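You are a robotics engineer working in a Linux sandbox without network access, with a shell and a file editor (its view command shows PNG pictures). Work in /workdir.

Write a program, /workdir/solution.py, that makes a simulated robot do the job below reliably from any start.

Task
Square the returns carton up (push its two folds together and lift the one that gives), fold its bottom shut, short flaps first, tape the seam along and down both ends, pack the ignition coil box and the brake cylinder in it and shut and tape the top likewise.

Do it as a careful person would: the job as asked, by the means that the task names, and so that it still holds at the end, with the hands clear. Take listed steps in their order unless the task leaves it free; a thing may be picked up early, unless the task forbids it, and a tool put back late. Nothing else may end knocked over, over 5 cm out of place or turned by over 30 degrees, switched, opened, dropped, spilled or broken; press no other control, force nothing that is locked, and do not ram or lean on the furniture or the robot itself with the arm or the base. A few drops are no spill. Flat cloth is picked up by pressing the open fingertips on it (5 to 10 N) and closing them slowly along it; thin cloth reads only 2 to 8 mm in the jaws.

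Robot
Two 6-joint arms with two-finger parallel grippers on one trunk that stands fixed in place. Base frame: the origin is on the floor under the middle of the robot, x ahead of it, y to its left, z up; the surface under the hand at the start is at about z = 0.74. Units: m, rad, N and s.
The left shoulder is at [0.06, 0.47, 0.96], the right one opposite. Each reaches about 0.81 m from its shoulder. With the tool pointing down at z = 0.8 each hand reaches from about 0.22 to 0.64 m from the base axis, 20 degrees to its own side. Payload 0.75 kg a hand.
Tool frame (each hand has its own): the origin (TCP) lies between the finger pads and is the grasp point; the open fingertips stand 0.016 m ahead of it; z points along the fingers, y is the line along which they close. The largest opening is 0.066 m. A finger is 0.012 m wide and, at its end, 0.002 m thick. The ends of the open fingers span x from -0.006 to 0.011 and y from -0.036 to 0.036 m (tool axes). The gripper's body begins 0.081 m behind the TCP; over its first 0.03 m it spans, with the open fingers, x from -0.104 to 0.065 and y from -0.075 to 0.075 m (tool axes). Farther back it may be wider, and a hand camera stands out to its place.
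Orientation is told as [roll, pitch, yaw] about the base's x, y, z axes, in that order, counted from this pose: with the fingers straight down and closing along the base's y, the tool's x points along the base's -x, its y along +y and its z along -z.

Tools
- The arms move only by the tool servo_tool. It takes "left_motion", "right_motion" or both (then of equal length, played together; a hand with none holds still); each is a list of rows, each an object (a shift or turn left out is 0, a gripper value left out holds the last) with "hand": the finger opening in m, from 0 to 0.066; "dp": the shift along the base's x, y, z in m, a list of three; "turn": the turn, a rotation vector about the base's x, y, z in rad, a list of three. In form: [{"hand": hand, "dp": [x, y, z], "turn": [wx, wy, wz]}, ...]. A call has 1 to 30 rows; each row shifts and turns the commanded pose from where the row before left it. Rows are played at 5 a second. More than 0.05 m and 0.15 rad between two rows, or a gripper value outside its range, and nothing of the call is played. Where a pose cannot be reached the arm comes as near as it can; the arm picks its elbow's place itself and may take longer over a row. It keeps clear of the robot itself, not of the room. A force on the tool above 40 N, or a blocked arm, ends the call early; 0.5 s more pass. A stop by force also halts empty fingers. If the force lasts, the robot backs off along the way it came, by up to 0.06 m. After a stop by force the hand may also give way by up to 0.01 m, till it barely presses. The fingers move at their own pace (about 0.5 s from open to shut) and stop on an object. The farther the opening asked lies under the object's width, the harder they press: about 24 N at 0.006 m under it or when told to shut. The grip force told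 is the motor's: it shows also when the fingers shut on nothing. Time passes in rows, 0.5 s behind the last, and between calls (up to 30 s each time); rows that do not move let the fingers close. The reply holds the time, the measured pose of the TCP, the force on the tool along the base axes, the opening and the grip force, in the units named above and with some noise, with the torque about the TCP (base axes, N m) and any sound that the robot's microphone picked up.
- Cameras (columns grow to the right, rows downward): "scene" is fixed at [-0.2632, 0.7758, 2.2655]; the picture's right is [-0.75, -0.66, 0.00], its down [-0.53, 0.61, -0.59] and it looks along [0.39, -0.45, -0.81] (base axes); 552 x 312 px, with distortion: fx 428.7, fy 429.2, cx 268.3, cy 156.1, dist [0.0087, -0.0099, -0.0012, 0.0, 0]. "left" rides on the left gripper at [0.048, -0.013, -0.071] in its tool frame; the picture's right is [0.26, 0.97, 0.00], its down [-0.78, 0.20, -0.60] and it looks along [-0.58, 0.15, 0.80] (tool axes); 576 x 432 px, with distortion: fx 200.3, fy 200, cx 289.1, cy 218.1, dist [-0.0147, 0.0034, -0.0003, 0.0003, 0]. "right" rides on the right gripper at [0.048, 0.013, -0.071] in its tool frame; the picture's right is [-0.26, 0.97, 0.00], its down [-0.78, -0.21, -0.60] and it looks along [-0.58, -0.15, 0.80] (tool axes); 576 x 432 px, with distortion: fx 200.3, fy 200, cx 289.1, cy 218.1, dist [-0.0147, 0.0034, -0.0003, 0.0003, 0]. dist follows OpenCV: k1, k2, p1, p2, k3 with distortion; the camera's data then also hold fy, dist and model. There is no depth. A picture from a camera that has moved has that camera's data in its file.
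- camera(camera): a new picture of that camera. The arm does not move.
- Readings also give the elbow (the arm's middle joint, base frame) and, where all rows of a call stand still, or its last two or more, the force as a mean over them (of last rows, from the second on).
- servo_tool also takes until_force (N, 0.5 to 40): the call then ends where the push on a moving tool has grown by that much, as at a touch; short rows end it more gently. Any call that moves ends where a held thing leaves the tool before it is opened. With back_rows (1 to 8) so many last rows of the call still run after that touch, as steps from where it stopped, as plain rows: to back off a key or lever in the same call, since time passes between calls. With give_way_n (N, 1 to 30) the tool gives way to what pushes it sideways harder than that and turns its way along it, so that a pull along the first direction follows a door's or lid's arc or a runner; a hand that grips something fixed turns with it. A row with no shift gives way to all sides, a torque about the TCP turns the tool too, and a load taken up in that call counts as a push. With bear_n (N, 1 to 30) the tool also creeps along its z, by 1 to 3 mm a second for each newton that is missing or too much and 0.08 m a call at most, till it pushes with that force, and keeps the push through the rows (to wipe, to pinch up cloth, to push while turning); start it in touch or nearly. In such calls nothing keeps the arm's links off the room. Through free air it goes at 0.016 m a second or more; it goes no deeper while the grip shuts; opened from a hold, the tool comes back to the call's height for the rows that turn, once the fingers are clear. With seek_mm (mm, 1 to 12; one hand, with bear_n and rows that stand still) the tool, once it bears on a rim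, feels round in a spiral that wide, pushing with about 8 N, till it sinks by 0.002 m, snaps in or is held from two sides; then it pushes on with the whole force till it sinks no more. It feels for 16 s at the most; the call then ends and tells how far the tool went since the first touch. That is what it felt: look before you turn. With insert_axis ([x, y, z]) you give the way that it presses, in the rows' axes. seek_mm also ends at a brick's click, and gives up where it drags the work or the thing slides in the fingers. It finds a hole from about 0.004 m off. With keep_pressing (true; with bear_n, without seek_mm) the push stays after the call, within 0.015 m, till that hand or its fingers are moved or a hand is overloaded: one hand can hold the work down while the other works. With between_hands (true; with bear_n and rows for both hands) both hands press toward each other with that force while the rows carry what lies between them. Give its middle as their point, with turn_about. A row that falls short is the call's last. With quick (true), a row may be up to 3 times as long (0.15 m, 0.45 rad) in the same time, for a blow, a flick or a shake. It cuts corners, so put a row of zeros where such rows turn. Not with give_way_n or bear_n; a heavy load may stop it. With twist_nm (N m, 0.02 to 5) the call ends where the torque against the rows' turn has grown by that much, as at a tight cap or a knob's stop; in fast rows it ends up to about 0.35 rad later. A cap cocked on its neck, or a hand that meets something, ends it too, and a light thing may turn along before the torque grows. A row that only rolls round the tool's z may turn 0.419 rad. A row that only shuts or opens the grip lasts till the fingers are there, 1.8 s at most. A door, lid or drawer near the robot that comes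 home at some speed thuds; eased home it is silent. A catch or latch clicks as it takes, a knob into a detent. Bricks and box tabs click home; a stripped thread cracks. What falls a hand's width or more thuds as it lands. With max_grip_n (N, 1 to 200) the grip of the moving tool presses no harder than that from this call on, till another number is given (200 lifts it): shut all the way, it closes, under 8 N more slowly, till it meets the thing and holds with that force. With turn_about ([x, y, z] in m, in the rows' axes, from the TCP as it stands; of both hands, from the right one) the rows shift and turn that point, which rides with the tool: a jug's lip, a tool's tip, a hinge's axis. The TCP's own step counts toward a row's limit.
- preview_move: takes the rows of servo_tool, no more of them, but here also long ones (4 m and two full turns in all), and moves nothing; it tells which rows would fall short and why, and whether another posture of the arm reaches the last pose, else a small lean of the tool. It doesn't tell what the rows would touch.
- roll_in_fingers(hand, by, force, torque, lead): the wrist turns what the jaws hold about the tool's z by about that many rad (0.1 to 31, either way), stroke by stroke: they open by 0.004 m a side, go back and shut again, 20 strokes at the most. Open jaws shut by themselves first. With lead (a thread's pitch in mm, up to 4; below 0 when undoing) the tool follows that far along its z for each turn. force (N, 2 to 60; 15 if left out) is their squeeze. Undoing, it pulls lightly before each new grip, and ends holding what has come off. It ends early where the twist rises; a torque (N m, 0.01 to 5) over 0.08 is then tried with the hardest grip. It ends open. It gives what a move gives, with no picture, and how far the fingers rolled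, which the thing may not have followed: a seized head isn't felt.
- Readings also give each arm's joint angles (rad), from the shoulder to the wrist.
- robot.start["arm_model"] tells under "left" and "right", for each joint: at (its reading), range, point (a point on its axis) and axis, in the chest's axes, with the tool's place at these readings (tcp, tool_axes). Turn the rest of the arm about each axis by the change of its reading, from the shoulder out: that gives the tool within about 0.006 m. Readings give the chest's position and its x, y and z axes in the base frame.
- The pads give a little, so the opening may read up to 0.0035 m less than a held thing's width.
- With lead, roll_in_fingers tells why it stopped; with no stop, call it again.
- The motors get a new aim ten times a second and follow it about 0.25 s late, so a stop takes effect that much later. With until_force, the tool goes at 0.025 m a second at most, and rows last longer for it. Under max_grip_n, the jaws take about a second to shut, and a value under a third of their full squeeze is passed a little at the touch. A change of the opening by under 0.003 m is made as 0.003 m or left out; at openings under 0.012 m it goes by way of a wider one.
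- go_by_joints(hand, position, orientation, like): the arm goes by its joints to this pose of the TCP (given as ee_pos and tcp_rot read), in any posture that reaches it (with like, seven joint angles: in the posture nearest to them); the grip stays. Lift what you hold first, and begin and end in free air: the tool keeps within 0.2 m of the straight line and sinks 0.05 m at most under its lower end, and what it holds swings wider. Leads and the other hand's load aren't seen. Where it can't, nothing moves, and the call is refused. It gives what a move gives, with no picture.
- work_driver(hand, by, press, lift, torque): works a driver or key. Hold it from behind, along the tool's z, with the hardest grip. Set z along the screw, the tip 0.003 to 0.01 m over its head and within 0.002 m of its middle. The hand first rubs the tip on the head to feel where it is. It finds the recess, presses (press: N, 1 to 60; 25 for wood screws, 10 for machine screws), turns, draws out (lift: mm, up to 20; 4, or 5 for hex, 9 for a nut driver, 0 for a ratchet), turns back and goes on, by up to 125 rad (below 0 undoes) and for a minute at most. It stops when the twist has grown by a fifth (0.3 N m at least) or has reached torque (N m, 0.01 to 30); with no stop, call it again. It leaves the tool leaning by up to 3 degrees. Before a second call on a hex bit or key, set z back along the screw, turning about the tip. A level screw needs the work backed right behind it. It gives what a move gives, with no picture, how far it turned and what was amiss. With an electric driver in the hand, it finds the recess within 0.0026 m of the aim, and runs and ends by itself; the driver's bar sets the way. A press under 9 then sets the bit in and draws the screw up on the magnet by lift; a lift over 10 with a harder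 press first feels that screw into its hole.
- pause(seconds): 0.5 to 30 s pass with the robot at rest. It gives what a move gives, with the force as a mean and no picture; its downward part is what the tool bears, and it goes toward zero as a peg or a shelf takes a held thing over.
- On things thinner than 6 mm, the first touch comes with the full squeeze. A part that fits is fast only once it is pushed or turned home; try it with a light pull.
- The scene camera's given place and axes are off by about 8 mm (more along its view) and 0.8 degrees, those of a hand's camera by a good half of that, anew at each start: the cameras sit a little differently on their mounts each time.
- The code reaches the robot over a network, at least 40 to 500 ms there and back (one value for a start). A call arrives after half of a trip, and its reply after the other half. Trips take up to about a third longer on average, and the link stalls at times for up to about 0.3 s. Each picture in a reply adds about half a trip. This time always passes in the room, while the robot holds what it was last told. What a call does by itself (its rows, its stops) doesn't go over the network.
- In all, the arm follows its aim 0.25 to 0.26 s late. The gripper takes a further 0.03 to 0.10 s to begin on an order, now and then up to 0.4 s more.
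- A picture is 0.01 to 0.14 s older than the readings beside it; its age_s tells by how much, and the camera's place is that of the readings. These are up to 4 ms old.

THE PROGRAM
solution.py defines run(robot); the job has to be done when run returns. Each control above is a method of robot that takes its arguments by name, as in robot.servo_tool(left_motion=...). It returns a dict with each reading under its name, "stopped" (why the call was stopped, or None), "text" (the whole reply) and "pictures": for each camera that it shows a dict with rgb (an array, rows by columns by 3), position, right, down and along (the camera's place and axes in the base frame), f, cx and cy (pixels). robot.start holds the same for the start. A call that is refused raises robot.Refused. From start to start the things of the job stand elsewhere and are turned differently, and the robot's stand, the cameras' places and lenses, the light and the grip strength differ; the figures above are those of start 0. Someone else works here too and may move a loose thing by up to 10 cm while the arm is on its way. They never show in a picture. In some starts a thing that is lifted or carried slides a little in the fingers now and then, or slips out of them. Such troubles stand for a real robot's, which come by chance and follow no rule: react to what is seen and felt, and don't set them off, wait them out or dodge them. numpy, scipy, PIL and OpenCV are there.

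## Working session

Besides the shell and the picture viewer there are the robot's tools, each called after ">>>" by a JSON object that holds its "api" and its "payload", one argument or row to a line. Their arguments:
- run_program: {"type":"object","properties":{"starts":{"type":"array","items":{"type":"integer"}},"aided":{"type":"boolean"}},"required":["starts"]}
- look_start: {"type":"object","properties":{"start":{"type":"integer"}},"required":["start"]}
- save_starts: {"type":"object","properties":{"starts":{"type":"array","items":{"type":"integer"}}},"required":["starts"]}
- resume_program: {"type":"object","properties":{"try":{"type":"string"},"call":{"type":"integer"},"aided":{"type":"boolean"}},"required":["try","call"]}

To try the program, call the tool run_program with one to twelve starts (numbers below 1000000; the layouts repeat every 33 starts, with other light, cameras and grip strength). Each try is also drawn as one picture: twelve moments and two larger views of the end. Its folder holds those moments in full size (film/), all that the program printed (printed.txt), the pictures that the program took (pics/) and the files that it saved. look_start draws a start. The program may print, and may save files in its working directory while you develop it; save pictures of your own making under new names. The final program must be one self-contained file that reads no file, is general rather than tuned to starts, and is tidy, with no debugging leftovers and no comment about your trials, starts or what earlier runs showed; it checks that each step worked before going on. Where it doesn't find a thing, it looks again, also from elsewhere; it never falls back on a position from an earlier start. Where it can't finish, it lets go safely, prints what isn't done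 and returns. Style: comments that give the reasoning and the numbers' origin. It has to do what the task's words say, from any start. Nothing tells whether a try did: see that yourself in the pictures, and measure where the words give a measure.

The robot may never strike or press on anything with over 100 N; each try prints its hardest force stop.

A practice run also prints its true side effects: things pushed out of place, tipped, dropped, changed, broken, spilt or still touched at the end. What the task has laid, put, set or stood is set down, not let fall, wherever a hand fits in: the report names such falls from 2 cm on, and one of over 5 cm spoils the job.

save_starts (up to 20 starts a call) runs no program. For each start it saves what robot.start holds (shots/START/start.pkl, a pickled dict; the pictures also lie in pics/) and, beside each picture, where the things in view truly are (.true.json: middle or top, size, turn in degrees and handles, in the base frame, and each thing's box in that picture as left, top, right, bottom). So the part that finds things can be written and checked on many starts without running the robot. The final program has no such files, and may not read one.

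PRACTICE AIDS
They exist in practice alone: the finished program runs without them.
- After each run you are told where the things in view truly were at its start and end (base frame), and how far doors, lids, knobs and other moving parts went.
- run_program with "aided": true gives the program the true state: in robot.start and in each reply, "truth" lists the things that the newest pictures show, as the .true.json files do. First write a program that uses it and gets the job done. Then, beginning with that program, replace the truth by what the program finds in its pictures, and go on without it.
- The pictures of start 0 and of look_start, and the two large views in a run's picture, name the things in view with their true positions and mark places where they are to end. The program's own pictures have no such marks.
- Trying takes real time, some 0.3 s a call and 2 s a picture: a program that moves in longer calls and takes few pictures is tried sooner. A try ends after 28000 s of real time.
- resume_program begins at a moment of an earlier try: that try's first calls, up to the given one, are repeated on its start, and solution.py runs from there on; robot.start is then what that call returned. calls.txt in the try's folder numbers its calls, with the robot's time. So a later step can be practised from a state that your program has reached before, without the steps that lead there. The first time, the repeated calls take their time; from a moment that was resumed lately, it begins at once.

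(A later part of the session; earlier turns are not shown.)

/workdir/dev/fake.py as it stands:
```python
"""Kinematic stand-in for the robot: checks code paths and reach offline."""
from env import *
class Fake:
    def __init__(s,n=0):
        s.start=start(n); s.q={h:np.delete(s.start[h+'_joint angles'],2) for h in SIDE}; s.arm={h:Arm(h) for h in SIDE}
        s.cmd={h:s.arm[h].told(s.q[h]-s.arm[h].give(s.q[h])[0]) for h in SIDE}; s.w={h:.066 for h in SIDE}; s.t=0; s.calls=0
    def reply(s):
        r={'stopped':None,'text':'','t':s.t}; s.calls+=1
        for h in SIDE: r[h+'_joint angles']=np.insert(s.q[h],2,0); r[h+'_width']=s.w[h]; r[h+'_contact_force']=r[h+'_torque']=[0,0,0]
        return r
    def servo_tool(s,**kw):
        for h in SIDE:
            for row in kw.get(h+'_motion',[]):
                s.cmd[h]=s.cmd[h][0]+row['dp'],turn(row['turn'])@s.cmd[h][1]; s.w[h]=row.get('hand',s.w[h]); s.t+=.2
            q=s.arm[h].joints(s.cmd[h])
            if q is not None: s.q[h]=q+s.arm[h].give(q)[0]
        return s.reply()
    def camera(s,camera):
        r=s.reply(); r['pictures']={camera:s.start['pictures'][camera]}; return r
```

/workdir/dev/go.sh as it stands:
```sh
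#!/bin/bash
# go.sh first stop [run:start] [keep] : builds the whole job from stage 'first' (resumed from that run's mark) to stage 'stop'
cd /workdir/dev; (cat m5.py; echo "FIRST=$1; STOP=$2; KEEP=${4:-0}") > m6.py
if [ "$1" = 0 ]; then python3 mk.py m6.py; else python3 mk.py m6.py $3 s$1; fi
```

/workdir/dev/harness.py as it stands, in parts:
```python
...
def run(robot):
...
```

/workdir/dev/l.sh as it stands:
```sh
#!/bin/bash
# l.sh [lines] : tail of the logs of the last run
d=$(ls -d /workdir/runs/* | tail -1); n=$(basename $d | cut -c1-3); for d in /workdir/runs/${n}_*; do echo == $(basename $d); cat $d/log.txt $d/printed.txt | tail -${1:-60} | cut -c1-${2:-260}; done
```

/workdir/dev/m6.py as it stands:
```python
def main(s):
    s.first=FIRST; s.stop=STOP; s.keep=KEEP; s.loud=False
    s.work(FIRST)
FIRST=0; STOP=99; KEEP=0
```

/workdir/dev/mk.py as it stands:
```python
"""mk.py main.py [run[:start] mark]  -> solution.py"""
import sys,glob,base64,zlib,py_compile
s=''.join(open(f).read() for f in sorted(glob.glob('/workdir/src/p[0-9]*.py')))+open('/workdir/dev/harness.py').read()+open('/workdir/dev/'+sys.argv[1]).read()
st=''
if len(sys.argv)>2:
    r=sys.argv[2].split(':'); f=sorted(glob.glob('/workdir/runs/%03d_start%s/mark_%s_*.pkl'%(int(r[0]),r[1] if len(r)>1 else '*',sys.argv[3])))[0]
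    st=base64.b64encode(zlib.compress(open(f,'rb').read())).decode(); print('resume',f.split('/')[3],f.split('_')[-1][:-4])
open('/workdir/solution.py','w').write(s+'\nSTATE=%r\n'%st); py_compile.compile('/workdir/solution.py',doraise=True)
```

```bash
cd /workdir
cd dev; ./go.sh 0 99
```

```text
(no output)
```

>>> {"api": "run_program", "payload": {
  "starts": [0],
  "aided": true
}}

```text
start 0: the program ran to its end; ended at 1896 s after 850 calls; force stops 0; side effects: none; picture: runs/086_start0/film.png
truly, at the start (base frame, m): returns carton middle [0.352, -0.065, 0.742], turned -90.0 degrees; ignition coil box middle [0.461, 0.373, 0.767], turned -166.0 degrees; returns carton inside top [0.307, -0.065, 0.828], turned -90.0 degrees; brake cylinder middle [0.409, 0.245, 0.763], turned 80.0 degrees; returns carton left wall middle [0.352, -0.03, 0.749], turned to 2.0 degrees (shut 90.0, open 0.0); returns carton left bottom flap middle [0.262, -0.03, 0.749], turned to 0.0 degrees (shut 90.0, open 0.0); returns carton front bottom flap middle [0.258, -0.065, 0.742], turned to 0.0 degrees (shut 90.0, open 0.0); returns carton left top flap middle [0.442, -0.03, 0.749], turned to 0.0 degrees (shut 90.0, open 0.0); returns carton front top flap middle [0.446, -0.065, 0.742], turned to 0.0 degrees (shut 90.0, open 0.0); returns carton back wall middle [0.352, -0.235, 0.752], turned to 178.0 degrees (shut 90.0, open 0.0); returns carton back bottom flap middle [0.258, -0.235, 0.752], turned to 0.0 degrees (shut 90.0, open 0.0); returns carton back top flap middle [0.446, -0.235, 0.752], turned to 0.0 degrees (shut 90.0, open 0.0); carton leaflet middle [0.682, -0.15, 0.873], turned -90.0 degrees
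truly, at the end (base frame, m): returns carton middle [0.43, 0.002, 0.792], turned -91.0 degrees; ignition coil box middle [0.563, 0.376, 0.767], turned -179.0 degrees; returns carton inside top [0.343, 0.003, 0.748], turned -91.0 degrees; brake cylinder middle [0.409, 0.245, 0.763], turned 80.0 degrees; returns carton left top flap middle [0.344, 0.124, 0.882], turned to 0.0 degrees (shut 90.0, open 0.0); returns carton right top flap middle [0.342, -0.12, 0.882], turned to -0.0 degrees (shut 90.0, open 0.0); returns carton left wall middle [0.344, 0.124, 0.792], turned to 89.5 degrees (shut 90.0, open 0.0); returns carton right wall middle [0.341, -0.12, 0.792], turned to 89.5 degrees (shut 90.0, open 0.0)
truly, parts that move: returns carton left wall turns from 90 (shut) to 0 (open) degrees: 2 at the start, 2 to 135 on the way, 89.5 at the end; returns carton left bottom flap turns from 90 (shut) to 0 (open) degrees: 0 at the start, 0 to 155.9 on the way, 92 at the end; returns carton front bottom flap turns from 90 (shut) to 0 (open) degrees: 0 at the start, 0 to 90.5 on the way, 90.4 at the end; returns carton left top flap turns from 90 (shut) to 0 (open) degrees: 0 at the start, 0 to 0 on the way, 0 at the end; returns carton front top flap turns from 90 (shut) to 0 (open) degrees: 0 at the start, -48.8 to 2.3 on the way, -26.8 at the end; returns carton back wall turns from 90 (shut) to 0 (open) degrees: 178 at the start, 45 to 178 on the way, 90.5 at the end; returns carton back bottom flap turns from 90 (shut) to 0 (open) degrees: 0 at the start, 0 to 90.5 on the way, 90.3 at the end; returns carton back top flap turns from 90 (shut) to 0 (open) degrees: 0 at the start, -42.5 to 3.5 on the way, -22.9 at the end
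Stopped, since the brake cylinder is out of reach. Not done: packing the brake cylinder, packing the ignition coil box, shutting and taping the top
```

```bash
cd /workdir/dev; ./l.sh 400 200 | grep -v -E 'roll |   gun|   fold'
```

```text
== 086_start0
===== 0 finding the things
calib [(107, 115), (41, 50), (88, 96), (90, 91), (81, 94), (39, 48), (81, 93), (45, 47), (74, 83), (55, 65), (66, 77), (34, 34), (60, 64), (64, 78), (36, 44), (41, 49), (48, 55), (15, 17), (49, 53), (
  leaflet foot [ 0.59  -0.145  0.   ] 394.0
  survey tape gun [ 0.4777 -0.6405  0.6577] 0.81
  survey ignition coil box [ 0.461   0.375  14.8719] 0.61
  survey brake cylinder [ 0.7102  0.044  32.5928] 0.84
===== 1 making room beside the carton
== mark s1 65 t132 cpu10
  find ignition coil box [ 0.4602  0.3755 14.5275] 0.79
  plan ignition coil box [ 0.4602  0.3755 14.5275] (array([0.56, 0.38, 0.  ]), np.float64(0.0214), array([ 0.,  0., -1.]))
  still there ignition coil box 0.87 1803
  find ignition coil box [0.5639 0.3795 0.7374] 0.68
===== 2 making room beside the carton
== mark s2 98 t182 cpu11
  find brake cylinder [ 0.7228  0.0472 13.3351] 0.83
===== 3 squaring the carton
== mark s3 103 t189 cpu12
  see_carton 0.9 123
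   model  c(355,-146,748) y0.1 W2.5 [0 0 0 1 0 0 0 0] | true l(352,-30,749) W2 b:l0,f0,b0 t:l0,f0,b0
  see_carton 0.88 121
   model  c(348,-174,747) y0.2 W2.2 [0 0 0 0 0 0 0 0] | true l(344,-54,749) W2 b:l0,f0,b0 t:l0,f0,b0
  see_carton 0.9 127
   model  c(352,-168,781) y-0.7 W25.8 [ 0  0  1  0  0  0 -1  0] | true c(348,-169,780) y-0.9 W25.3 b:l0,r0,f0,b0 t:l0,r0,f0,b0
  see_carton 0.89 117
   model  c(355,-93,829) y-0.3 W91.0 [0 0 2 0 0 0 0 1] | true c(352,-94,829) y-0.7 W91 b:l0,r0,f0,b0 t:l0,r0,f0,b0
===== 4 standing it bottom up
== mark s4 180 t354 cpu18
  see_carton 0.89 116
   model  c(355,-94,829) y-0.2 W91.1 [0 0 2 1 0 1 0 1] | true c(352,-94,829) y-0.7 W91 b:l0,r0,f0,b0 t:l0,r0,f0,b0
  see_carton 0.9 178
   model  c(343,-1,876) y-0.6 W89.6 [ 1  0  1 -1  1  0 -2 -1] | true c(339,-2,876) y-0.9 W90.2 b:l0,r0,f0,b0 t:l0,r0,f1,b1
===== 5 shutting and taping the bottom
== mark s5 205 t419 cpu20
  see_carton 0.9 184
   model  c(343,-1,876) y-0.7 W89.7 [ 1  0  0 -1  2 -1 -2 -1] | true c(339,-2,876) y-0.9 W90.2 b:l0,r0,f0,b0 t:l0,r0,f1,b1
  see_carton 0.86 158
   model  c(341,-4,875) y-0.4 W89.7 [ 1  0  2 -1  0 91 -1 94] | true c(337,-4,876) y-0.9 W90.1 b:l95,r93,f0,b0 t:l0,r0,f2,b0
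  see_carton 0.93 128
   model  c(348,-6,874) y-7.9 W90.1 [ 1  0  1  0 53 91 52 93] | true c(344,-8,876) y-7.6 W90.2 b:l95,r93,f53,b53 t:l0,r0,f0,b2
  see_carton 0.96 132
   model  c(348,-7,873) y-7.8 W90.0 [ 1  0  1  0 53 90 52 93] | true c(344,-8,876) y-7.6 W90.2 b:l95,r93,f53,b53 t:l0,r0,f0,b2
  see_carton 0.83 145
   model  c(321,-199,875) y5.8 W89.3 [ 1  0  1  0 53 91 52 92] | true c(316,-201,876) y5.9 W89.7 b:l95,r92,f53,b53 t:l0,r0,f0,b1
  find tape gun [ 0.4895 -0.6349 18.071 ] 0.34
  find tape gun [ 0.4769 -0.6402  0.2083] 0.8
  still there tape gun 0.84 4059
  see_grasp [ 45.6  -1.8 -14.3  -0.2] 0.56
  see_carton 0.89 119
   model  c(320,-202,876) y6.4 W91.1 [ 1  0  1  0 54 90 53 93] | true c(316,-201,876) y5.9 W89.7 b:l95,r92,f53,b53 t:l0,f0,b1
  NOTE #319 ['heard: rip']
  NOTE #320 ['heard: rip']
  NOTE #322 ['heard: rip']
  NOTE #327 ['heard: snap']
  see_grasp [ 45.8  -0.5 -13.    0.2] 0.58
  see_carton 0.79 106
   model  c(320,-199,877) y6.7 W92.2 [ 1  0  0  0 93 90 89 93] | true l(306,-79,876) W89.6 b:l94,f90,b90 t:l0,f-1,b2
  NOTE #341 ['heard: rip']
  NOTE #343 ['heard: rip']
  NOTE #347 ['heard: rip']
  NOTE #348 ['heard: rip, rip, rip, rip']
  NOTE #349 ['heard: rip, rip']
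  NOTE #350 ['heard: rip, rip, rip']
  NOTE #351 ['heard: rip']
  NOTE #359 ['heard: rip, rip']
  NOTE #361 ['heard: snap']
  find tape gun [ 0.4842 -0.6344 14.5285] 0.4
  find tape gun [ 0.4818 -0.6411 -0.4285] 0.79
  see_carton 0.8 126
   model  c(322,-198,875) y6.2 W89.5 [ 1  0  1  2 93 90 89 93] | true c(316,-200,876) y5.9 W89.6 b:l94,r93,f90,b90 t:l0,r0,f0,b0
  tape ............ ... ...
  tape ............ ... ###
  tape ######...... ... ###
  tape #########... ... ###
  tape #########.## ### ###
  tape #########.## ### ###
  tape #########.## ### ###
  tape #########.## ### ###
  see_carton 0.79 121
   model  c(321,-198,874) y6.3 W89.4 [ 1  0  1  2 93 90 89 93] | true c(316,-200,876) y5.9 W89.6 b:l94,r93,f90,b90 t:l0,r0,f0,b0
  find tape gun [ 0.4814 -0.6404 -0.1804] 0.67
  still there tape gun 0.85 3925
  see_grasp [ 55.3  -4.2 -22.1   0.3] 0.71
  see_carton 0.85 108
   model  c(320,-201,876) y6.3 W91.7 [ 1  0  1  0 90 90 88 93] | true l(304,-79,876) W89.6 b:l94,f90,b90 t:l0,f0,b0
  NOTE #455 ['heard: rip']
  NOTE #456 ['heard: rip, rip, rip, rip']
  NOTE #457 ['heard: rip, rip, rip']
  NOTE #458 ['heard: rip, rip']
  NOTE #459 ['heard: rip']
  NOTE #472 ['heard: snap']
  find tape gun [ 0.49   -0.6362 15.1587] 0.42
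  find tape gun [ 0.4858 -0.6435  0.2474] 0.79
  see_carton 0.8 146
   model  c(322,-200,875) y6.1 W91.2 [ 1  1  1  0 88 90 91 93] | true c(316,-200,876) y5.9 W89.6 b:l94,r93,f90,b90 t:l0,r0,f0,b0
  tape ............ ... ...
  tape ............ ... ###
  tape ######...... ... ###
  tape #########... ... ###
  tape #########.## ### ###
  tape #########.## ### ###
  tape #########.## ### ###
  tape #########.## ### ###
  see_carton 0.85 135
   model  c(322,-201,874) y6.3 W90.8 [ 1  2  1  0 88 90 89 93] | true c(316,-200,876) y5.9 W89.6 b:l94,r93,f90,b90 t:l0,r0,f0,b0
  find tape gun [ 0.4971 -0.6367 17.4584] 0.35
  find tape gun [ 0.4842 -0.6432  0.4029] 0.79
  still there tape gun 0.86 4065
  see_grasp [ 48.3  -3.7 -14.2   0.4] 0.61
  see_carton 0.82 105
   model  c(319,-201,876) y6.5 W91.7 [ 1  2  1  0 89 90 90 93] | true l(304,-79,876) W89.6 b:l94,f90,b90 t:l0,f0,b0
  NOTE #566 ['heard: rip']
  NOTE #572 ['heard: snap, rip']
  NOTE #573 ['heard: rip, rip, rip, rip']
  NOTE #574 ['heard: rip, rip, rip']
  NOTE #575 ['heard: rip, rip']
  NOTE #576 ['heard: rip']
  NOTE #584 ['heard: rip']
  NOTE #586 ['heard: snap']
  find tape gun [ 0.4914 -0.6349 15.761 ] 0.41
  find tape gun [ 0.485  -0.6429 -0.1341] 0.79
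  see_carton 0.82 149
   model  c(321,-200,875) y6.2 W91.1 [ 1  1  1  0 88 90 90 93] | true c(316,-200,876) y6.1 W89.6 b:l94,r94,f90,b90 t:l0,r0,f1,b0
  tape ............ ... ...
  tape ............ ... ###
  tape ######...... ... ###
  tape #########... ... ###
  tape ############ ### ###
===== 6 turning it upright
== mark s6 627 t1427 cpu51
  see_carton 0.84 152
   model  c(321,-200,874) y6.1 W91.0 [ 1  1  1  0 87 90 89 93] | true c(316,-200,876) y6.1 W89.6 b:l94,r94,f90,b90 t:l0,r0,f1,b0
  see_carton 0.83 111
   model  c(346,0,794) y-0.5 W88.0 [90 90 90 90  3 -1 -1  3] | true c(342,-1,792) y-0.9 W89.5 b:l93,r93,f90,b90 t:l0,r0,f1,b0
===== 7 spreading the top flaps
== mark s7 655 t1507 cpu55
  see_carton 0.87 110
   model  c(347,0,793) y-0.5 W89.3 [90 90 90 90  3  0 -1  0] | true c(342,-1,792) y-0.9 W89.5 b:l93,r93,f90,b90 t:l0,r0,f1,b0
  see_carton 0.8 121
   model  c(347,3,792) y-0.4 W89.5 [ 90  90  90  90 -26  -1 -24  -2] | true c(342,2,792) y-0.7 W89.5 b:l92,r92,f90,b90 t:l0,r0,f-27,b-23
===== 8 packing the brake cylinder
== mark s8 678 t1572 cpu57
  see_carton 0.77 118
   model  c(347,3,792) y-0.5 W89.2 [ 90  90  90  90 -26   0 -24  -3] | true c(342,2,792) y-0.7 W89.5 b:l92,r92,f90,b90 t:l0,r0,f-27,b-23
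  see_packed brake cylinder [  0.4437  -0.1803 140.    ] 0.0
  find brake cylinder [0.7187 0.0444 0.741 ] 0.93
  plan brake cylinder [0.7187 0.0444 0.741 ] None
  plan brake cylinder [0.7187 0.0444 0.741 ] None
!! TROUBLE pack the brake cylinder is out of reach
  see_carton 0.81 125
   model  c(347,3,792) y-0.3 W89.6 [ 90  90  90  90 -25  -1 -24  -2] | true c(342,2,792) y-0.7 W89.5 b:l92,r92,f90,b90 t:l0,r0,f-27,b-23
  see_packed brake cylinder [  0.4414  -0.1732 137.7778] 0.0
  find brake cylinder [ 0.7152  0.0448 -0.127 ] 0.93
  plan brake cylinder [ 0.7152  0.0448 -0.127 ] None
  plan brake cylinder [ 0.7152  0.0448 -0.127 ] None
!! TROUBLE pack the brake cylinder is out of reach
  see_carton 0.82 125
   model  c(347,3,792) y-0.2 W89.6 [ 90  90  90  90 -24   0 -24  -1] | true c(342,2,792) y-0.7 W89.5 b:l92,r92,f90,b90 t:l0,r0,f-27,b-23
  see_packed brake cylinder [  0.4357  -0.1803 140.    ] 0.0
  find brake cylinder [0.7579 0.0448 2.1765] 0.4
  find brake cylinder [ 0.7249  0.0458 -0.7036] 0.91
  plan brake cylinder [ 0.7249  0.0458 -0.7036] None
  plan brake cylinder [ 0.7249  0.0458 -0.7036] None
!! TROUBLE pack the brake cylinder is out of reach
  see_carton 0.79 121
   model  c(348,3,791) y-0.2 W89.6 [ 90  90  90  91 -24   0 -24  -1] | true c(342,2,792) y-0.7 W89.5 b:l92,r92,f90,b90 t:l0,r0,f-27,b-23
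  see_packed brake cylinder [  0.4612  -0.1752 -60.5556] 0.0
  find brake cylinder [ 0.715   0.042  -8.2036] 0.93
  plan brake cylinder [ 0.715   0.042  -8.2036] None
  plan brake cylinder [ 0.715   0.042  -8.2036] None
!! TROUBLE pack the brake cylinder is out of reach
  see_carton 0.83 128
   model  c(348,3,791) y-0.2 W89.8 [ 90  90  90  91 -23   0 -24   0] | true c(342,2,792) y-0.7 W89.5 b:l92,r92,f90,b90 t:l0,r0,f-27,b-23
  see_packed brake cylinder [  0.4414  -0.1732 137.7778] 0.0
  find brake cylinder [0.7588 0.0453 0.2788] 0.43
  find brake cylinder [ 0.7235  0.0464 -4.4528] 0.89
  plan brake cylinder [ 0.7235  0.0464 -4.4528] None
  plan brake cylinder [ 0.7235  0.0464 -4.4528] None
!! TROUBLE pack the brake cylinder is out of reach
  see_carton 0.84 127
   model  c(348,3,791) y-0.2 W89.7 [ 90  90  90  91 -23   0 -24   0] | true c(342,2,792) y-0.7 W89.5 b:l92,r92,f90,b90 t:l0,r0,f-27,b-23
  see_packed brake cylinder [  0.4437  -0.1803 -56.6667] 0.0
  find brake cylinder [ 0.7141  0.0447 -1.8048] 0.93
  plan brake cylinder [ 0.7141  0.0447 -1.8048] None
  plan brake cylinder [ 0.7141  0.0447 -1.8048] None
!! TROUBLE pack the brake cylinder is out of reach
  see_carton 0.83 127
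   model  c(348,3,791) y-0.1 W89.7 [ 90  90  90  91 -23   0 -24   0] | true c(342,2,792) y-0.7 W89.5 b:l92,r92,f90,b90 t:l0,r0,f-27,b-23
  see_packed brake cylinder [  0.4414  -0.1732 137.7778] 0.0
  find brake cylinder [0.7572 0.0451 0.9273] 0.41
  find brake cylinder [ 0.7225  0.0459 -2.2634] 0.91
  plan brake cylinder [ 0.7225  0.0459 -2.2634] None
  plan brake cylinder [ 0.7225  0.0459 -2.2634] None
!! TROUBLE pack the brake cylinder is out of reach
  see_carton 0.84 127
   model  c(347,3,791) y-0.3 W89.6 [ 90  90  90  91 -23   0 -24   0] | true c(342,2,792) y-0.7 W89.5 b:l92,r92,f90,b90 t:l0,r0,f-27,b-23
  see_packed brake cylinder [  0.4414  -0.1732 137.7778] 0.0
  find brake cylinder [0.7157 0.0447 0.152 ] 0.93
  plan brake cylinder [0.7157 0.0447 0.152 ] None
  plan brake cylinder [0.7157 0.0447 0.152 ] None
!! TROUBLE pack the brake cylinder is out of reach
===== 11 end
== mark s11 850 t1896 cpu73
Stopped, since the brake cylinder is out of reach. Not done: packing the brake cylinder, packing the ignition coil box, shutting and taping the top
```

View /workdir/runs/086_start0/film.png

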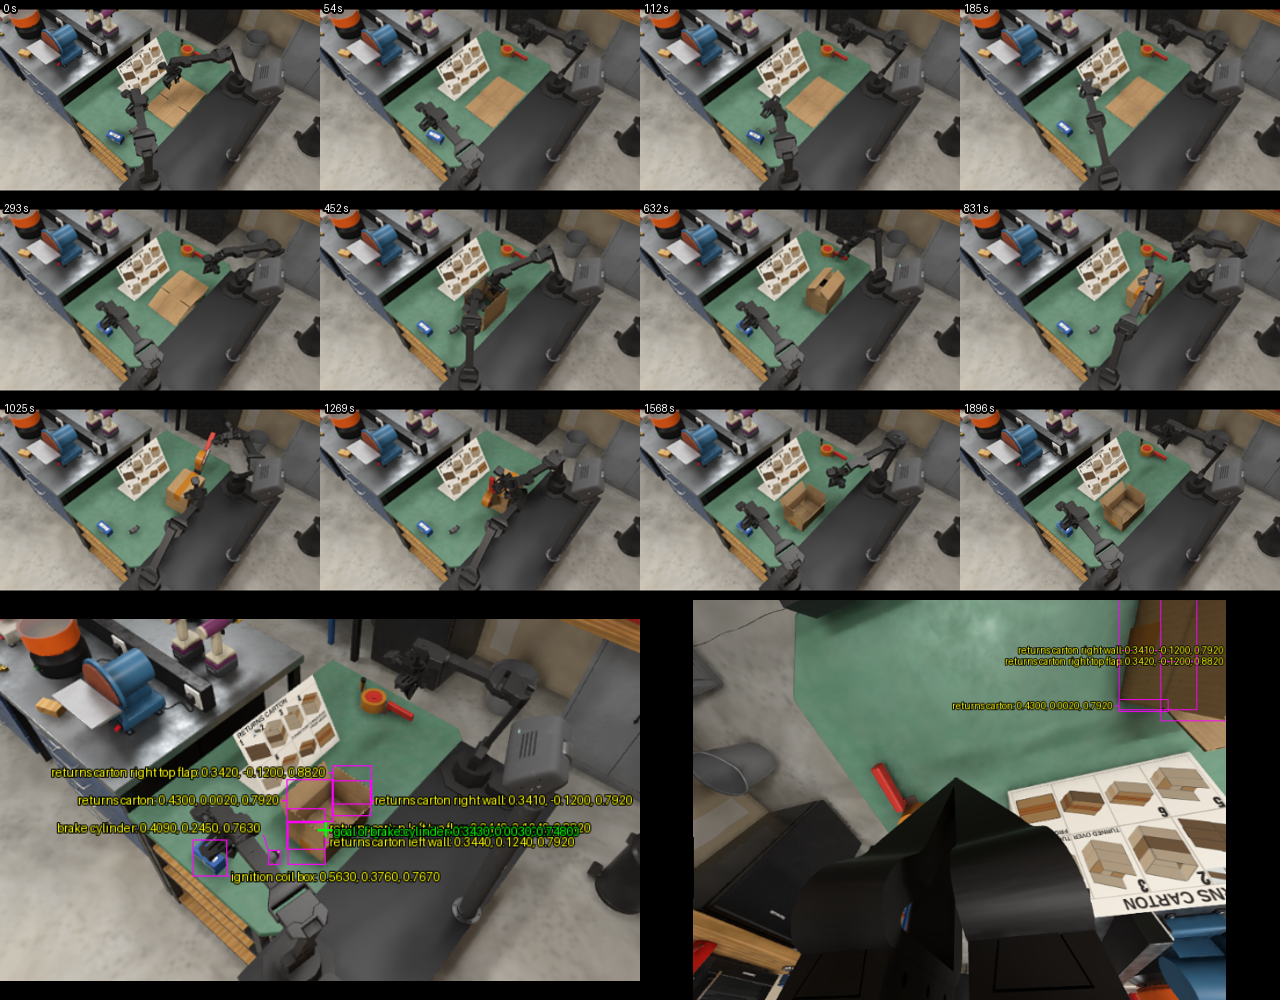

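```bash
cd /workdir/runs/086_start0; ls | tr '\n' ' ' | cut -c1-1500; echo; ls pics | wc -l; ls pics | tr '\n' ' ' | cut -c1-3000 | tail -c 1500; echo; grep -E 'roll |   gun|see_grasp' log.txt | head -75 | cut -c1-170
```

```text
calls.txt film film.png fit051_0.jpg fit051_1.jpg fit051_2.jpg fit107_0.jpg fit107_1.jpg fit123_0.jpg fit123_1.jpg fit154_0.jpg fit154_1.jpg fit178_0.jpg fit178_1.jpg fit184_0.jpg fit184_1.jpg fit203_0.jpg fit203_1.jpg fit209_0.jpg fit209_1.jpg fit229_0.jpg fit229_1.jpg fit251_0.jpg fit251_1.jpg fit257_0.jpg fit257_1.jpg fit277_0.jpg fit277_1.jpg fit312_0.jpg fit312_1.jpg fit334_0.jpg fit334_1.jpg fit383_0.jpg fit383_1.jpg fit415_0.jpg fit415_1.jpg fit442_0.jpg fit442_1.jpg fit493_0.jpg fit493_1.jpg fit525_0.jpg fit525_1.jpg fit559_0.jpg fit559_1.jpg fit608_0.jpg fit608_1.jpg fit631_0.jpg fit631_1.jpg fit651_0.jpg fit651_1.jpg fit659_0.jpg fit659_1.jpg fit676_0.jpg fit676_1.jpg fit682_0.jpg fit682_1.jpg fit702_0.jpg fit702_1.jpg fit722_0.jpg fit722_1.jpg fit746_0.jpg fit746_1.jpg fit766_0.jpg fit766_1.jpg fit790_0.jpg fit790_1.jpg fit810_0.jpg fit810_1.jpg fit834_0.jpg fit834_1.jpg log.txt mark_s11_850.pkl mark_s1_65.pkl mark_s2_98.pkl mark_s3_103.pkl mark_s4_180.pkl mark_s5_205.pkl mark_s6_627.pkl mark_s7_655.pkl mark_s8_678.pkl pics printed.txt solution.py 

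392
ht.png 266_left.json 266_left.png 269_right.json 269_right.png 290_left.json 290_left.png 293_right.json 293_right.png 297_left.json 297_left.png 299_right.json 299_right.png 318_left.json 318_left.png 320_right.json 320_right.png 326_right.json 326_right.png 328_right.json 328_right.png 330_right.json 330_right.png 332_right.json 332_right.png 335_right.json 335_right.png 351_right.json 351_right.png 353_left.json 353_left.png 355_left.json 355_left.png 358_left.json 358_left.png 374_right.json 374_right.png 376_left.json 376_left.png 379_left.json 379_left.png 381_left.json 381_left.png 422_right.json 422_right.png 424_right.json 424_right.png 426_right.json 426_right.png 428_right.json 428_right.png 430_left.json 430_left.png 433_right.json 433_right.png 437_left.json 437_left.png 440_right.json 440_right.png 444_left.json 444_left.png 449_right.json 449_right.png 452_left.json 452_left.png 455_right.json 455_right.png 458_left.json 458_left.png 461_right.json 461_right.png 464_left.json 464_left.png 466_right.json 466_right.png 471_right.json 471_right.png 473_right.json 473_right.png 476_right.json 476_right.png 488_right.json 488_right.png 490_left.json 490_left.png 492_left.json 492_left.png 495_left.json 495_left.png 538_right.json 538_right.png 540_right.json 540_right.png 542_right.json 542_right.png 544_right.json 544_right.png 546_left.json 546_left.png 548_right.json 548_right.png 552_left.json 552_left.png 555_right.json 555_right.png 559_left.json 559_left.png

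  see_grasp [ 45.6  -1.8 -14.3  -0.2] 0.56
   gun  pivot 44.9 swing -0.1 at 0,1,-11 w21.8 | roller 0,-86,122 th 73 lat 2
#318 t681 roll -0.075 0.03 72 0 0 0 R(318,-319,1191) e0,0,0 F4,3,2 w22 c(318,-201,876) y5.9 W89.6 b:l95,r92,f90,b90 t:l0,r0,f-1,b2
   gun  pivot 45.4 swing -0.7 at 0,0,-11 w21.8 | roller -1,-78,31 th 73 lat -1
#319 t683 roll -0.075 0.014 72 0 -9 0 R(317,-321,1174) e-1,-2,-1 F1,1,9 w22 c(318,-201,876) y5.9 W89.6 b:l95,r94,f90,b90 t:l0,r0,f-1,b2
   gun  pivot 45.5 swing -0.5 at 0,0,-11 w21.8 | roller -3,-78,15 th 72 lat -1
#320 t685 roll -0.12 0.014 72 -2 -9 3 R(323,-369,1167) e0,-5,-8 F0,0,-1 w22 c(318,-201,876) y5.9 W89.6 b:l95,r94,f90,b90 t:l0,r0,f-1,b2
   gun  pivot 44.7 swing 0.4 at -1,0,-10 w21.8 | roller -5,-139,5 th 75 lat -0
#321 t687 roll -0.137 0.01 72 0 0 0 R(326,-382,1171) e0,-1,0 F4,2,1 w22 c(318,-201,876) y5.9 W89.6 b:l95,r94,f90,b90 t:l0,r0,f-1,b2
   gun  pivot 44.9 swing -0.4 at 0,0,-10 w21.8 | roller 1,-140,12 th 72 lat -1
#322 t688 roll -0.136 -0.012 72 3 0 0 R(325,-380,1162) e0,-1,13 F3,-2,10 w22 c(318,-201,876) y5.9 W89.6 b:l95,r94,f90,b90 t:l0,r0,f-1,b2
   gun  pivot 47.4 swing -0.6 at 0,1,-10 w21.8 | roller -1,-135,3 th 71 lat -1
#323 t689 roll -0.136 -0.02 72 3 -3 0 R(326,-382,1161) e1,-2,20 F2,-2,16 w22 c(318,-201,876) y5.9 W89.6 b:l95,r94,f90,b90 t:l0,r0,f-1,b2
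   gun  pivot 48.7 swing -0.5 at 0,0,-10 w21.8 | roller 0,-134,3 th 71 lat -1
  see_grasp [ 45.8  -0.5 -13.    0.2] 0.58
   gun  pivot 46.1 swing 0.0 at 0,1,-12 w21.8 | roller -5,-76,121 th 72 lat 1
#340 t730 roll 0.138 -0.04 95 -3 0 2 R(287,-11,1118) e2,-1,0 F3,16,0 w22 l(305,-79,876) W89.6 b:l94,f90,b90 t:l0,f0,b1
   gun  pivot 46.0 swing 0.6 at 0,0,-12 w21.8 | roller -1,135,-39 th 96 lat 0
#341 t731 roll 0.136 -0.04 95 -6 0 8 R(284,-14,1117) e-1,-1,-2 F-2,-9,-9 w24 l(305,-79,876) W89.6 b:l94,f90,b90 t:l0,f0,b1
   gun  pivot 46.4 swing 6.4 at -2,0,-13 w23.5 | roller -4,135,-43 th 95 lat 0
#342 t733 roll 0.136 -0.022 94 -6 2 8 R(285,-17,1135) e-1,0,-3 F0,6,-9 w24 l(305,-79,876) W89.6 b:l94,f90,b90 t:l0,f0,b1
   gun  pivot 46.4 swing 6.7 at -2,1,-13 w23.5 | roller -3,136,-26 th 94 lat 0
#343 t734 roll 0.136 -0.005 92 -6 2 8 R(286,-25,1153) e-1,-1,-2 F0,7,-8 w24 l(305,-79,876) W89.6 b:l94,f90,b90 t:l0,f0,b1
   gun  pivot 46.3 swing 6.5 at 0,1,-13 w23.5 | roller -2,135,-7 th 92 lat 0
#344 t736 roll 0.136 -0.002 88 -3 2 2 R(291,-43,1161) e3,-2,0 F2,14,1 w22 l(305,-79,876) W89.6 b:l94,f90,b90 t:l0,f0,b1
   gun  pivot 46.7 swing 2.7 at -2,1,-13 w22.1 | roller 0,135,-4 th 88 lat 0
#345 t737 roll 0.133 0.01 85 -3 0 2 R(294,-57,1173) e4,-1,-1 F3,13,2 w22 l(305,-79,876) W89.6 b:l94,f90,b90 t:l0,f0,b1
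   gun  pivot 46.8 swing 1.9 at -2,0,-13 w21.8 | roller 0,129,8 th 86 lat 1
#346 t740 roll 0.122 0.017 80 -3 -2 2 R(298,-90,1180) e4,-3,-1 F2,10,3 w22 l(305,-79,876) W89.6 b:l94,f90,b90 t:l0,f0,b1
   gun  pivot 47.2 swing 1.0 at -2,0,-13 w21.8 | roller -1,111,14 th 82 lat 1
#347 t742 roll 0.1 0.014 76 -3 -9 4 R(301,-129,1180) e3,-3,3 F1,7,9 w22 l(305,-79,876) W89.6 b:l94,f90,b90 t:l0,f0,b1
   gun  pivot 46.8 swing 1.3 at -3,0,-13 w21.8 | roller 2,86,14 th 79 lat 0
#348 t746 roll 0.03 0.014 70 -3 -9 5 R(312,-222,1177) e2,-2,4 F0,4,10 w22 l(305,-79,876) W89.6 b:l94,f90,b90 t:l0,f0,b1
   gun  pivot 46.2 swing 1.1 at -4,0,-12 w21.8 | roller 1,17,13 th 73 lat -0
#349 t751 roll -0.04 0.014 62 -3 -9 6 R(323,-322,1164) e1,-1,0 F1,3,9 w22 l(304,-79,876) W89.6 b:l94,f90,b90 t:l0,f0,b1
   gun  pivot 45.3 swing 5.2 at -2,1,-10 w22.4 | roller 3,-38,14 th 61 lat -1
#350 t756 roll -0.09 0.014 48 -3 -8 6 R(335,-423,1136) e2,-2,-2 F0,2,4 w23 l(304,-79,876) W89.6 b:l94,f90,b90 t:l0,f0,b1
   gun  pivot 44.5 swing 6.5 at -1,2,-10 w23.1 | roller 5,-88,14 th 46 lat -2
#351 t759 roll -0.119 0.014 38 -3 -6 7 R(343,-483,1111) e2,-1,-1 F0,2,2 w23 l(304,-79,876) W89.6 b:l94,f90,b90 t:l0,f0,b1
   gun  pivot 44.8 swing 6.0 at -1,2,-9 w23.1 | roller 5,-119,13 th 37 lat -2
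#352 t760 roll -0.12 0.015 37 -2 -1 1 R(341,-489,1107) e0,-3,-3 F0,1,-2 w22 l(304,-79,876) W89.6 b:l94,f90,b90 t:l0,f0,b1
   gun  pivot 44.0 swing -1.5 at -2,2,-9 w21.8 | roller 4,-137,-2 th 41 lat -2
#353 t762 roll -0.136 0.018 36 -1 0 0 R(343,-506,1106) e0,-1,-4 F-3,4,-8 w22 l(304,-79,876) W89.6 b:l94,f90,b90 t:l0,f0,b1
   gun  pivot 44.7 swing -2.1 at -2,0,-9 w21.8 | roller 0,-146,4 th 39 lat -1
#354 t763 roll -0.146 0.006 35 0 0 0 R(346,-518,1092) e1,-1,-3 F1,0,-1 w22 l(304,-79,876) W89.6 b:l94,f90,b90 t:l0,f0,b1
   gun  pivot 44.5 swing -1.2 at -2,1,-8 w21.8 | roller 1,-153,-5 th 37 lat -1
#355 t765 roll -0.143 -0.011 35 0 0 0 R(344,-515,1076) e0,0,-2 F0,-1,0 w22 l(304,-79,876) W89.6 b:l94,f90,b90 t:l0,f0,b1
   gun  pivot 44.5 swing -2.1 at -2,1,-9 w21.8 | roller 0,-151,-23 th 38 lat -1
#356 t766 roll -0.137 -0.011 35 5 0 0 R(344,-504,1075) e0,4,-3 F4,-6,-4 w22 l(304,-79,876) W89.6 b:l94,f90,b90 t:l0,f0,b1
   gun  pivot 44.9 swing -1.7 at -1,1,-9 w21.8 | roller -3,-139,-22 th 37 lat -0
#357 t767 roll -0.137 -0.011 35 8 0 -3 R(343,-505,1075) e-1,4,-3 F1,-2,-1 w22 l(304,-79,876) W89.6 b:l94,f90,b90 t:l0,f0,b1
   gun  pivot 44.3 swing -4.7 at -2,0,-9 w22.4 | roller -1,-139,-22 th 37 lat -1
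#358 t768 roll -0.137 -0.011 35 10 0 -6 R(343,-505,1076) e-1,3,-2 F2,-4,-2 w24 l(304,-79,876) W89.6 b:l94,f90,b90 t:l0,f0,b1
   gun  pivot 44.3 swing -6.7 at -3,0,-8 w23.5 | roller -1,-138,-21 th 37 lat -1
#359 t769 roll -0.137 -0.03 35 10 -3 -6 R(342,-506,1056) e-1,2,-3 F0,-6,1 w24 l(304,-79,876) W89.6 b:l94,f90,b90 t:l0,f0,b1
   gun  pivot 44.6 swing -7.4 at -3,0,-9 w23.5 | roller -2,-139,-40 th 37 lat -1
#360 t771 roll -0.137 -0.05 35 10 -3 -6 R(342,-506,1036) e-2,2,-3 F1,-5,1 w24 l(304,-79,876) W89.6 b:l94,f90,b90 t:l0,f0,b1
   gun  pivot 44.0 swing -7.4 at -3,0,-8 w23.5 | roller 0,-139,-60 th 37 lat -1
#361 t774 roll -0.137 -0.05 48 9 0 -6 R(338,-466,1070) e-1,2,-4 F1,-4,-8 w24 l(304,-79,876) W89.6 b:l94,f90,b90 t:l0,f0,b0
   gun  pivot 44.7 swing -6.8 at -3,0,-10 w23.5 | roller -1,-138,-59 th 50 lat -1
  see_grasp [ 55.3  -4.2 -22.1   0.3] 0.71
   gun  pivot 55.0 swing 0.1 at -3,1,-19 w21.8 | roller -37,-82,117 th 73 lat 12
#448 t995 roll 0.138 -0.04 95 -3 0 2 R(277,-13,1122) e0,0,0 F2,10,-4 w22 l(304,-79,876) W89.6 b:l94,f90,b90 t:l0,f0,b0
   gun  pivot 55.1 swing 0.9 at -4,0,-21 w21.8 | roller -2,138,-40 th 95 lat 0
#449 t996 roll 0.136 -0.04 95 -6 0 8 R(276,-16,1123) e-1,-1,1 F-1,-6,-7 w24 l(304,-79,876) W89.6 b:l94,f90,b90 t:l0,f0,b0
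   gun  pivot 55.5 swing 6.6 at -5,1,-21 w23.5 | roller -4,137,-40 th 94 lat 0
#450 t997 roll 0.136 -0.022 94 -6 2 8 R(276,-19,1139) e-1,-1,-2 F0,5,-9 w24 l(304,-79,876) W89.6 b:l94,f90,b90 t:l0,f0,b0
   gun  pivot 56.1 swing 7.6 at -4,1,-21 w23.5 | roller -6,138,-24 th 93 lat 1
#451 t999 roll 0.136 -0.005 92 -6 2 8 R(278,-28,1160) e0,-1,1 F0,9,-6 w24 l(304,-79,876) W89.6 b:l94,f90,b90 t:l0,f0,b0
   gun  pivot 56.8 swing 8.2 at -5,2,-21 w23.5 | roller -7,139,-6 th 90 lat 1
#452 t1000 roll 0.136 -0.002 88 -3 2 2 R(281,-45,1168) e1,-1,3 F2,14,0 w22 l(304,-79,876) W89.6 b:l94,f90,b90 t:l0,f0,b0
   gun  pivot 57.2 swing 2.0 at -5,0,-21 w22.1 | roller -8,135,0 th 88 lat 2
#453 t1002 roll 0.133 0.01 85 -3 0 2 R(283,-60,1179) e1,-1,1 F1,12,1 w22 l(304,-79,876) W89.6 b:l94,f90,b90 t:l0,f0,b0
   gun  pivot 57.0 swing 1.0 at -5,1,-21 w21.8 | roller -8,127,10 th 86 lat 2
#454 t1004 roll 0.122 0.017 80 -3 -2 2 R(288,-93,1184) e3,-2,-1 F2,9,1 w22 l(304,-79,876) W89.6 b:l94,f90,b90 t:l0,f0,b0
```

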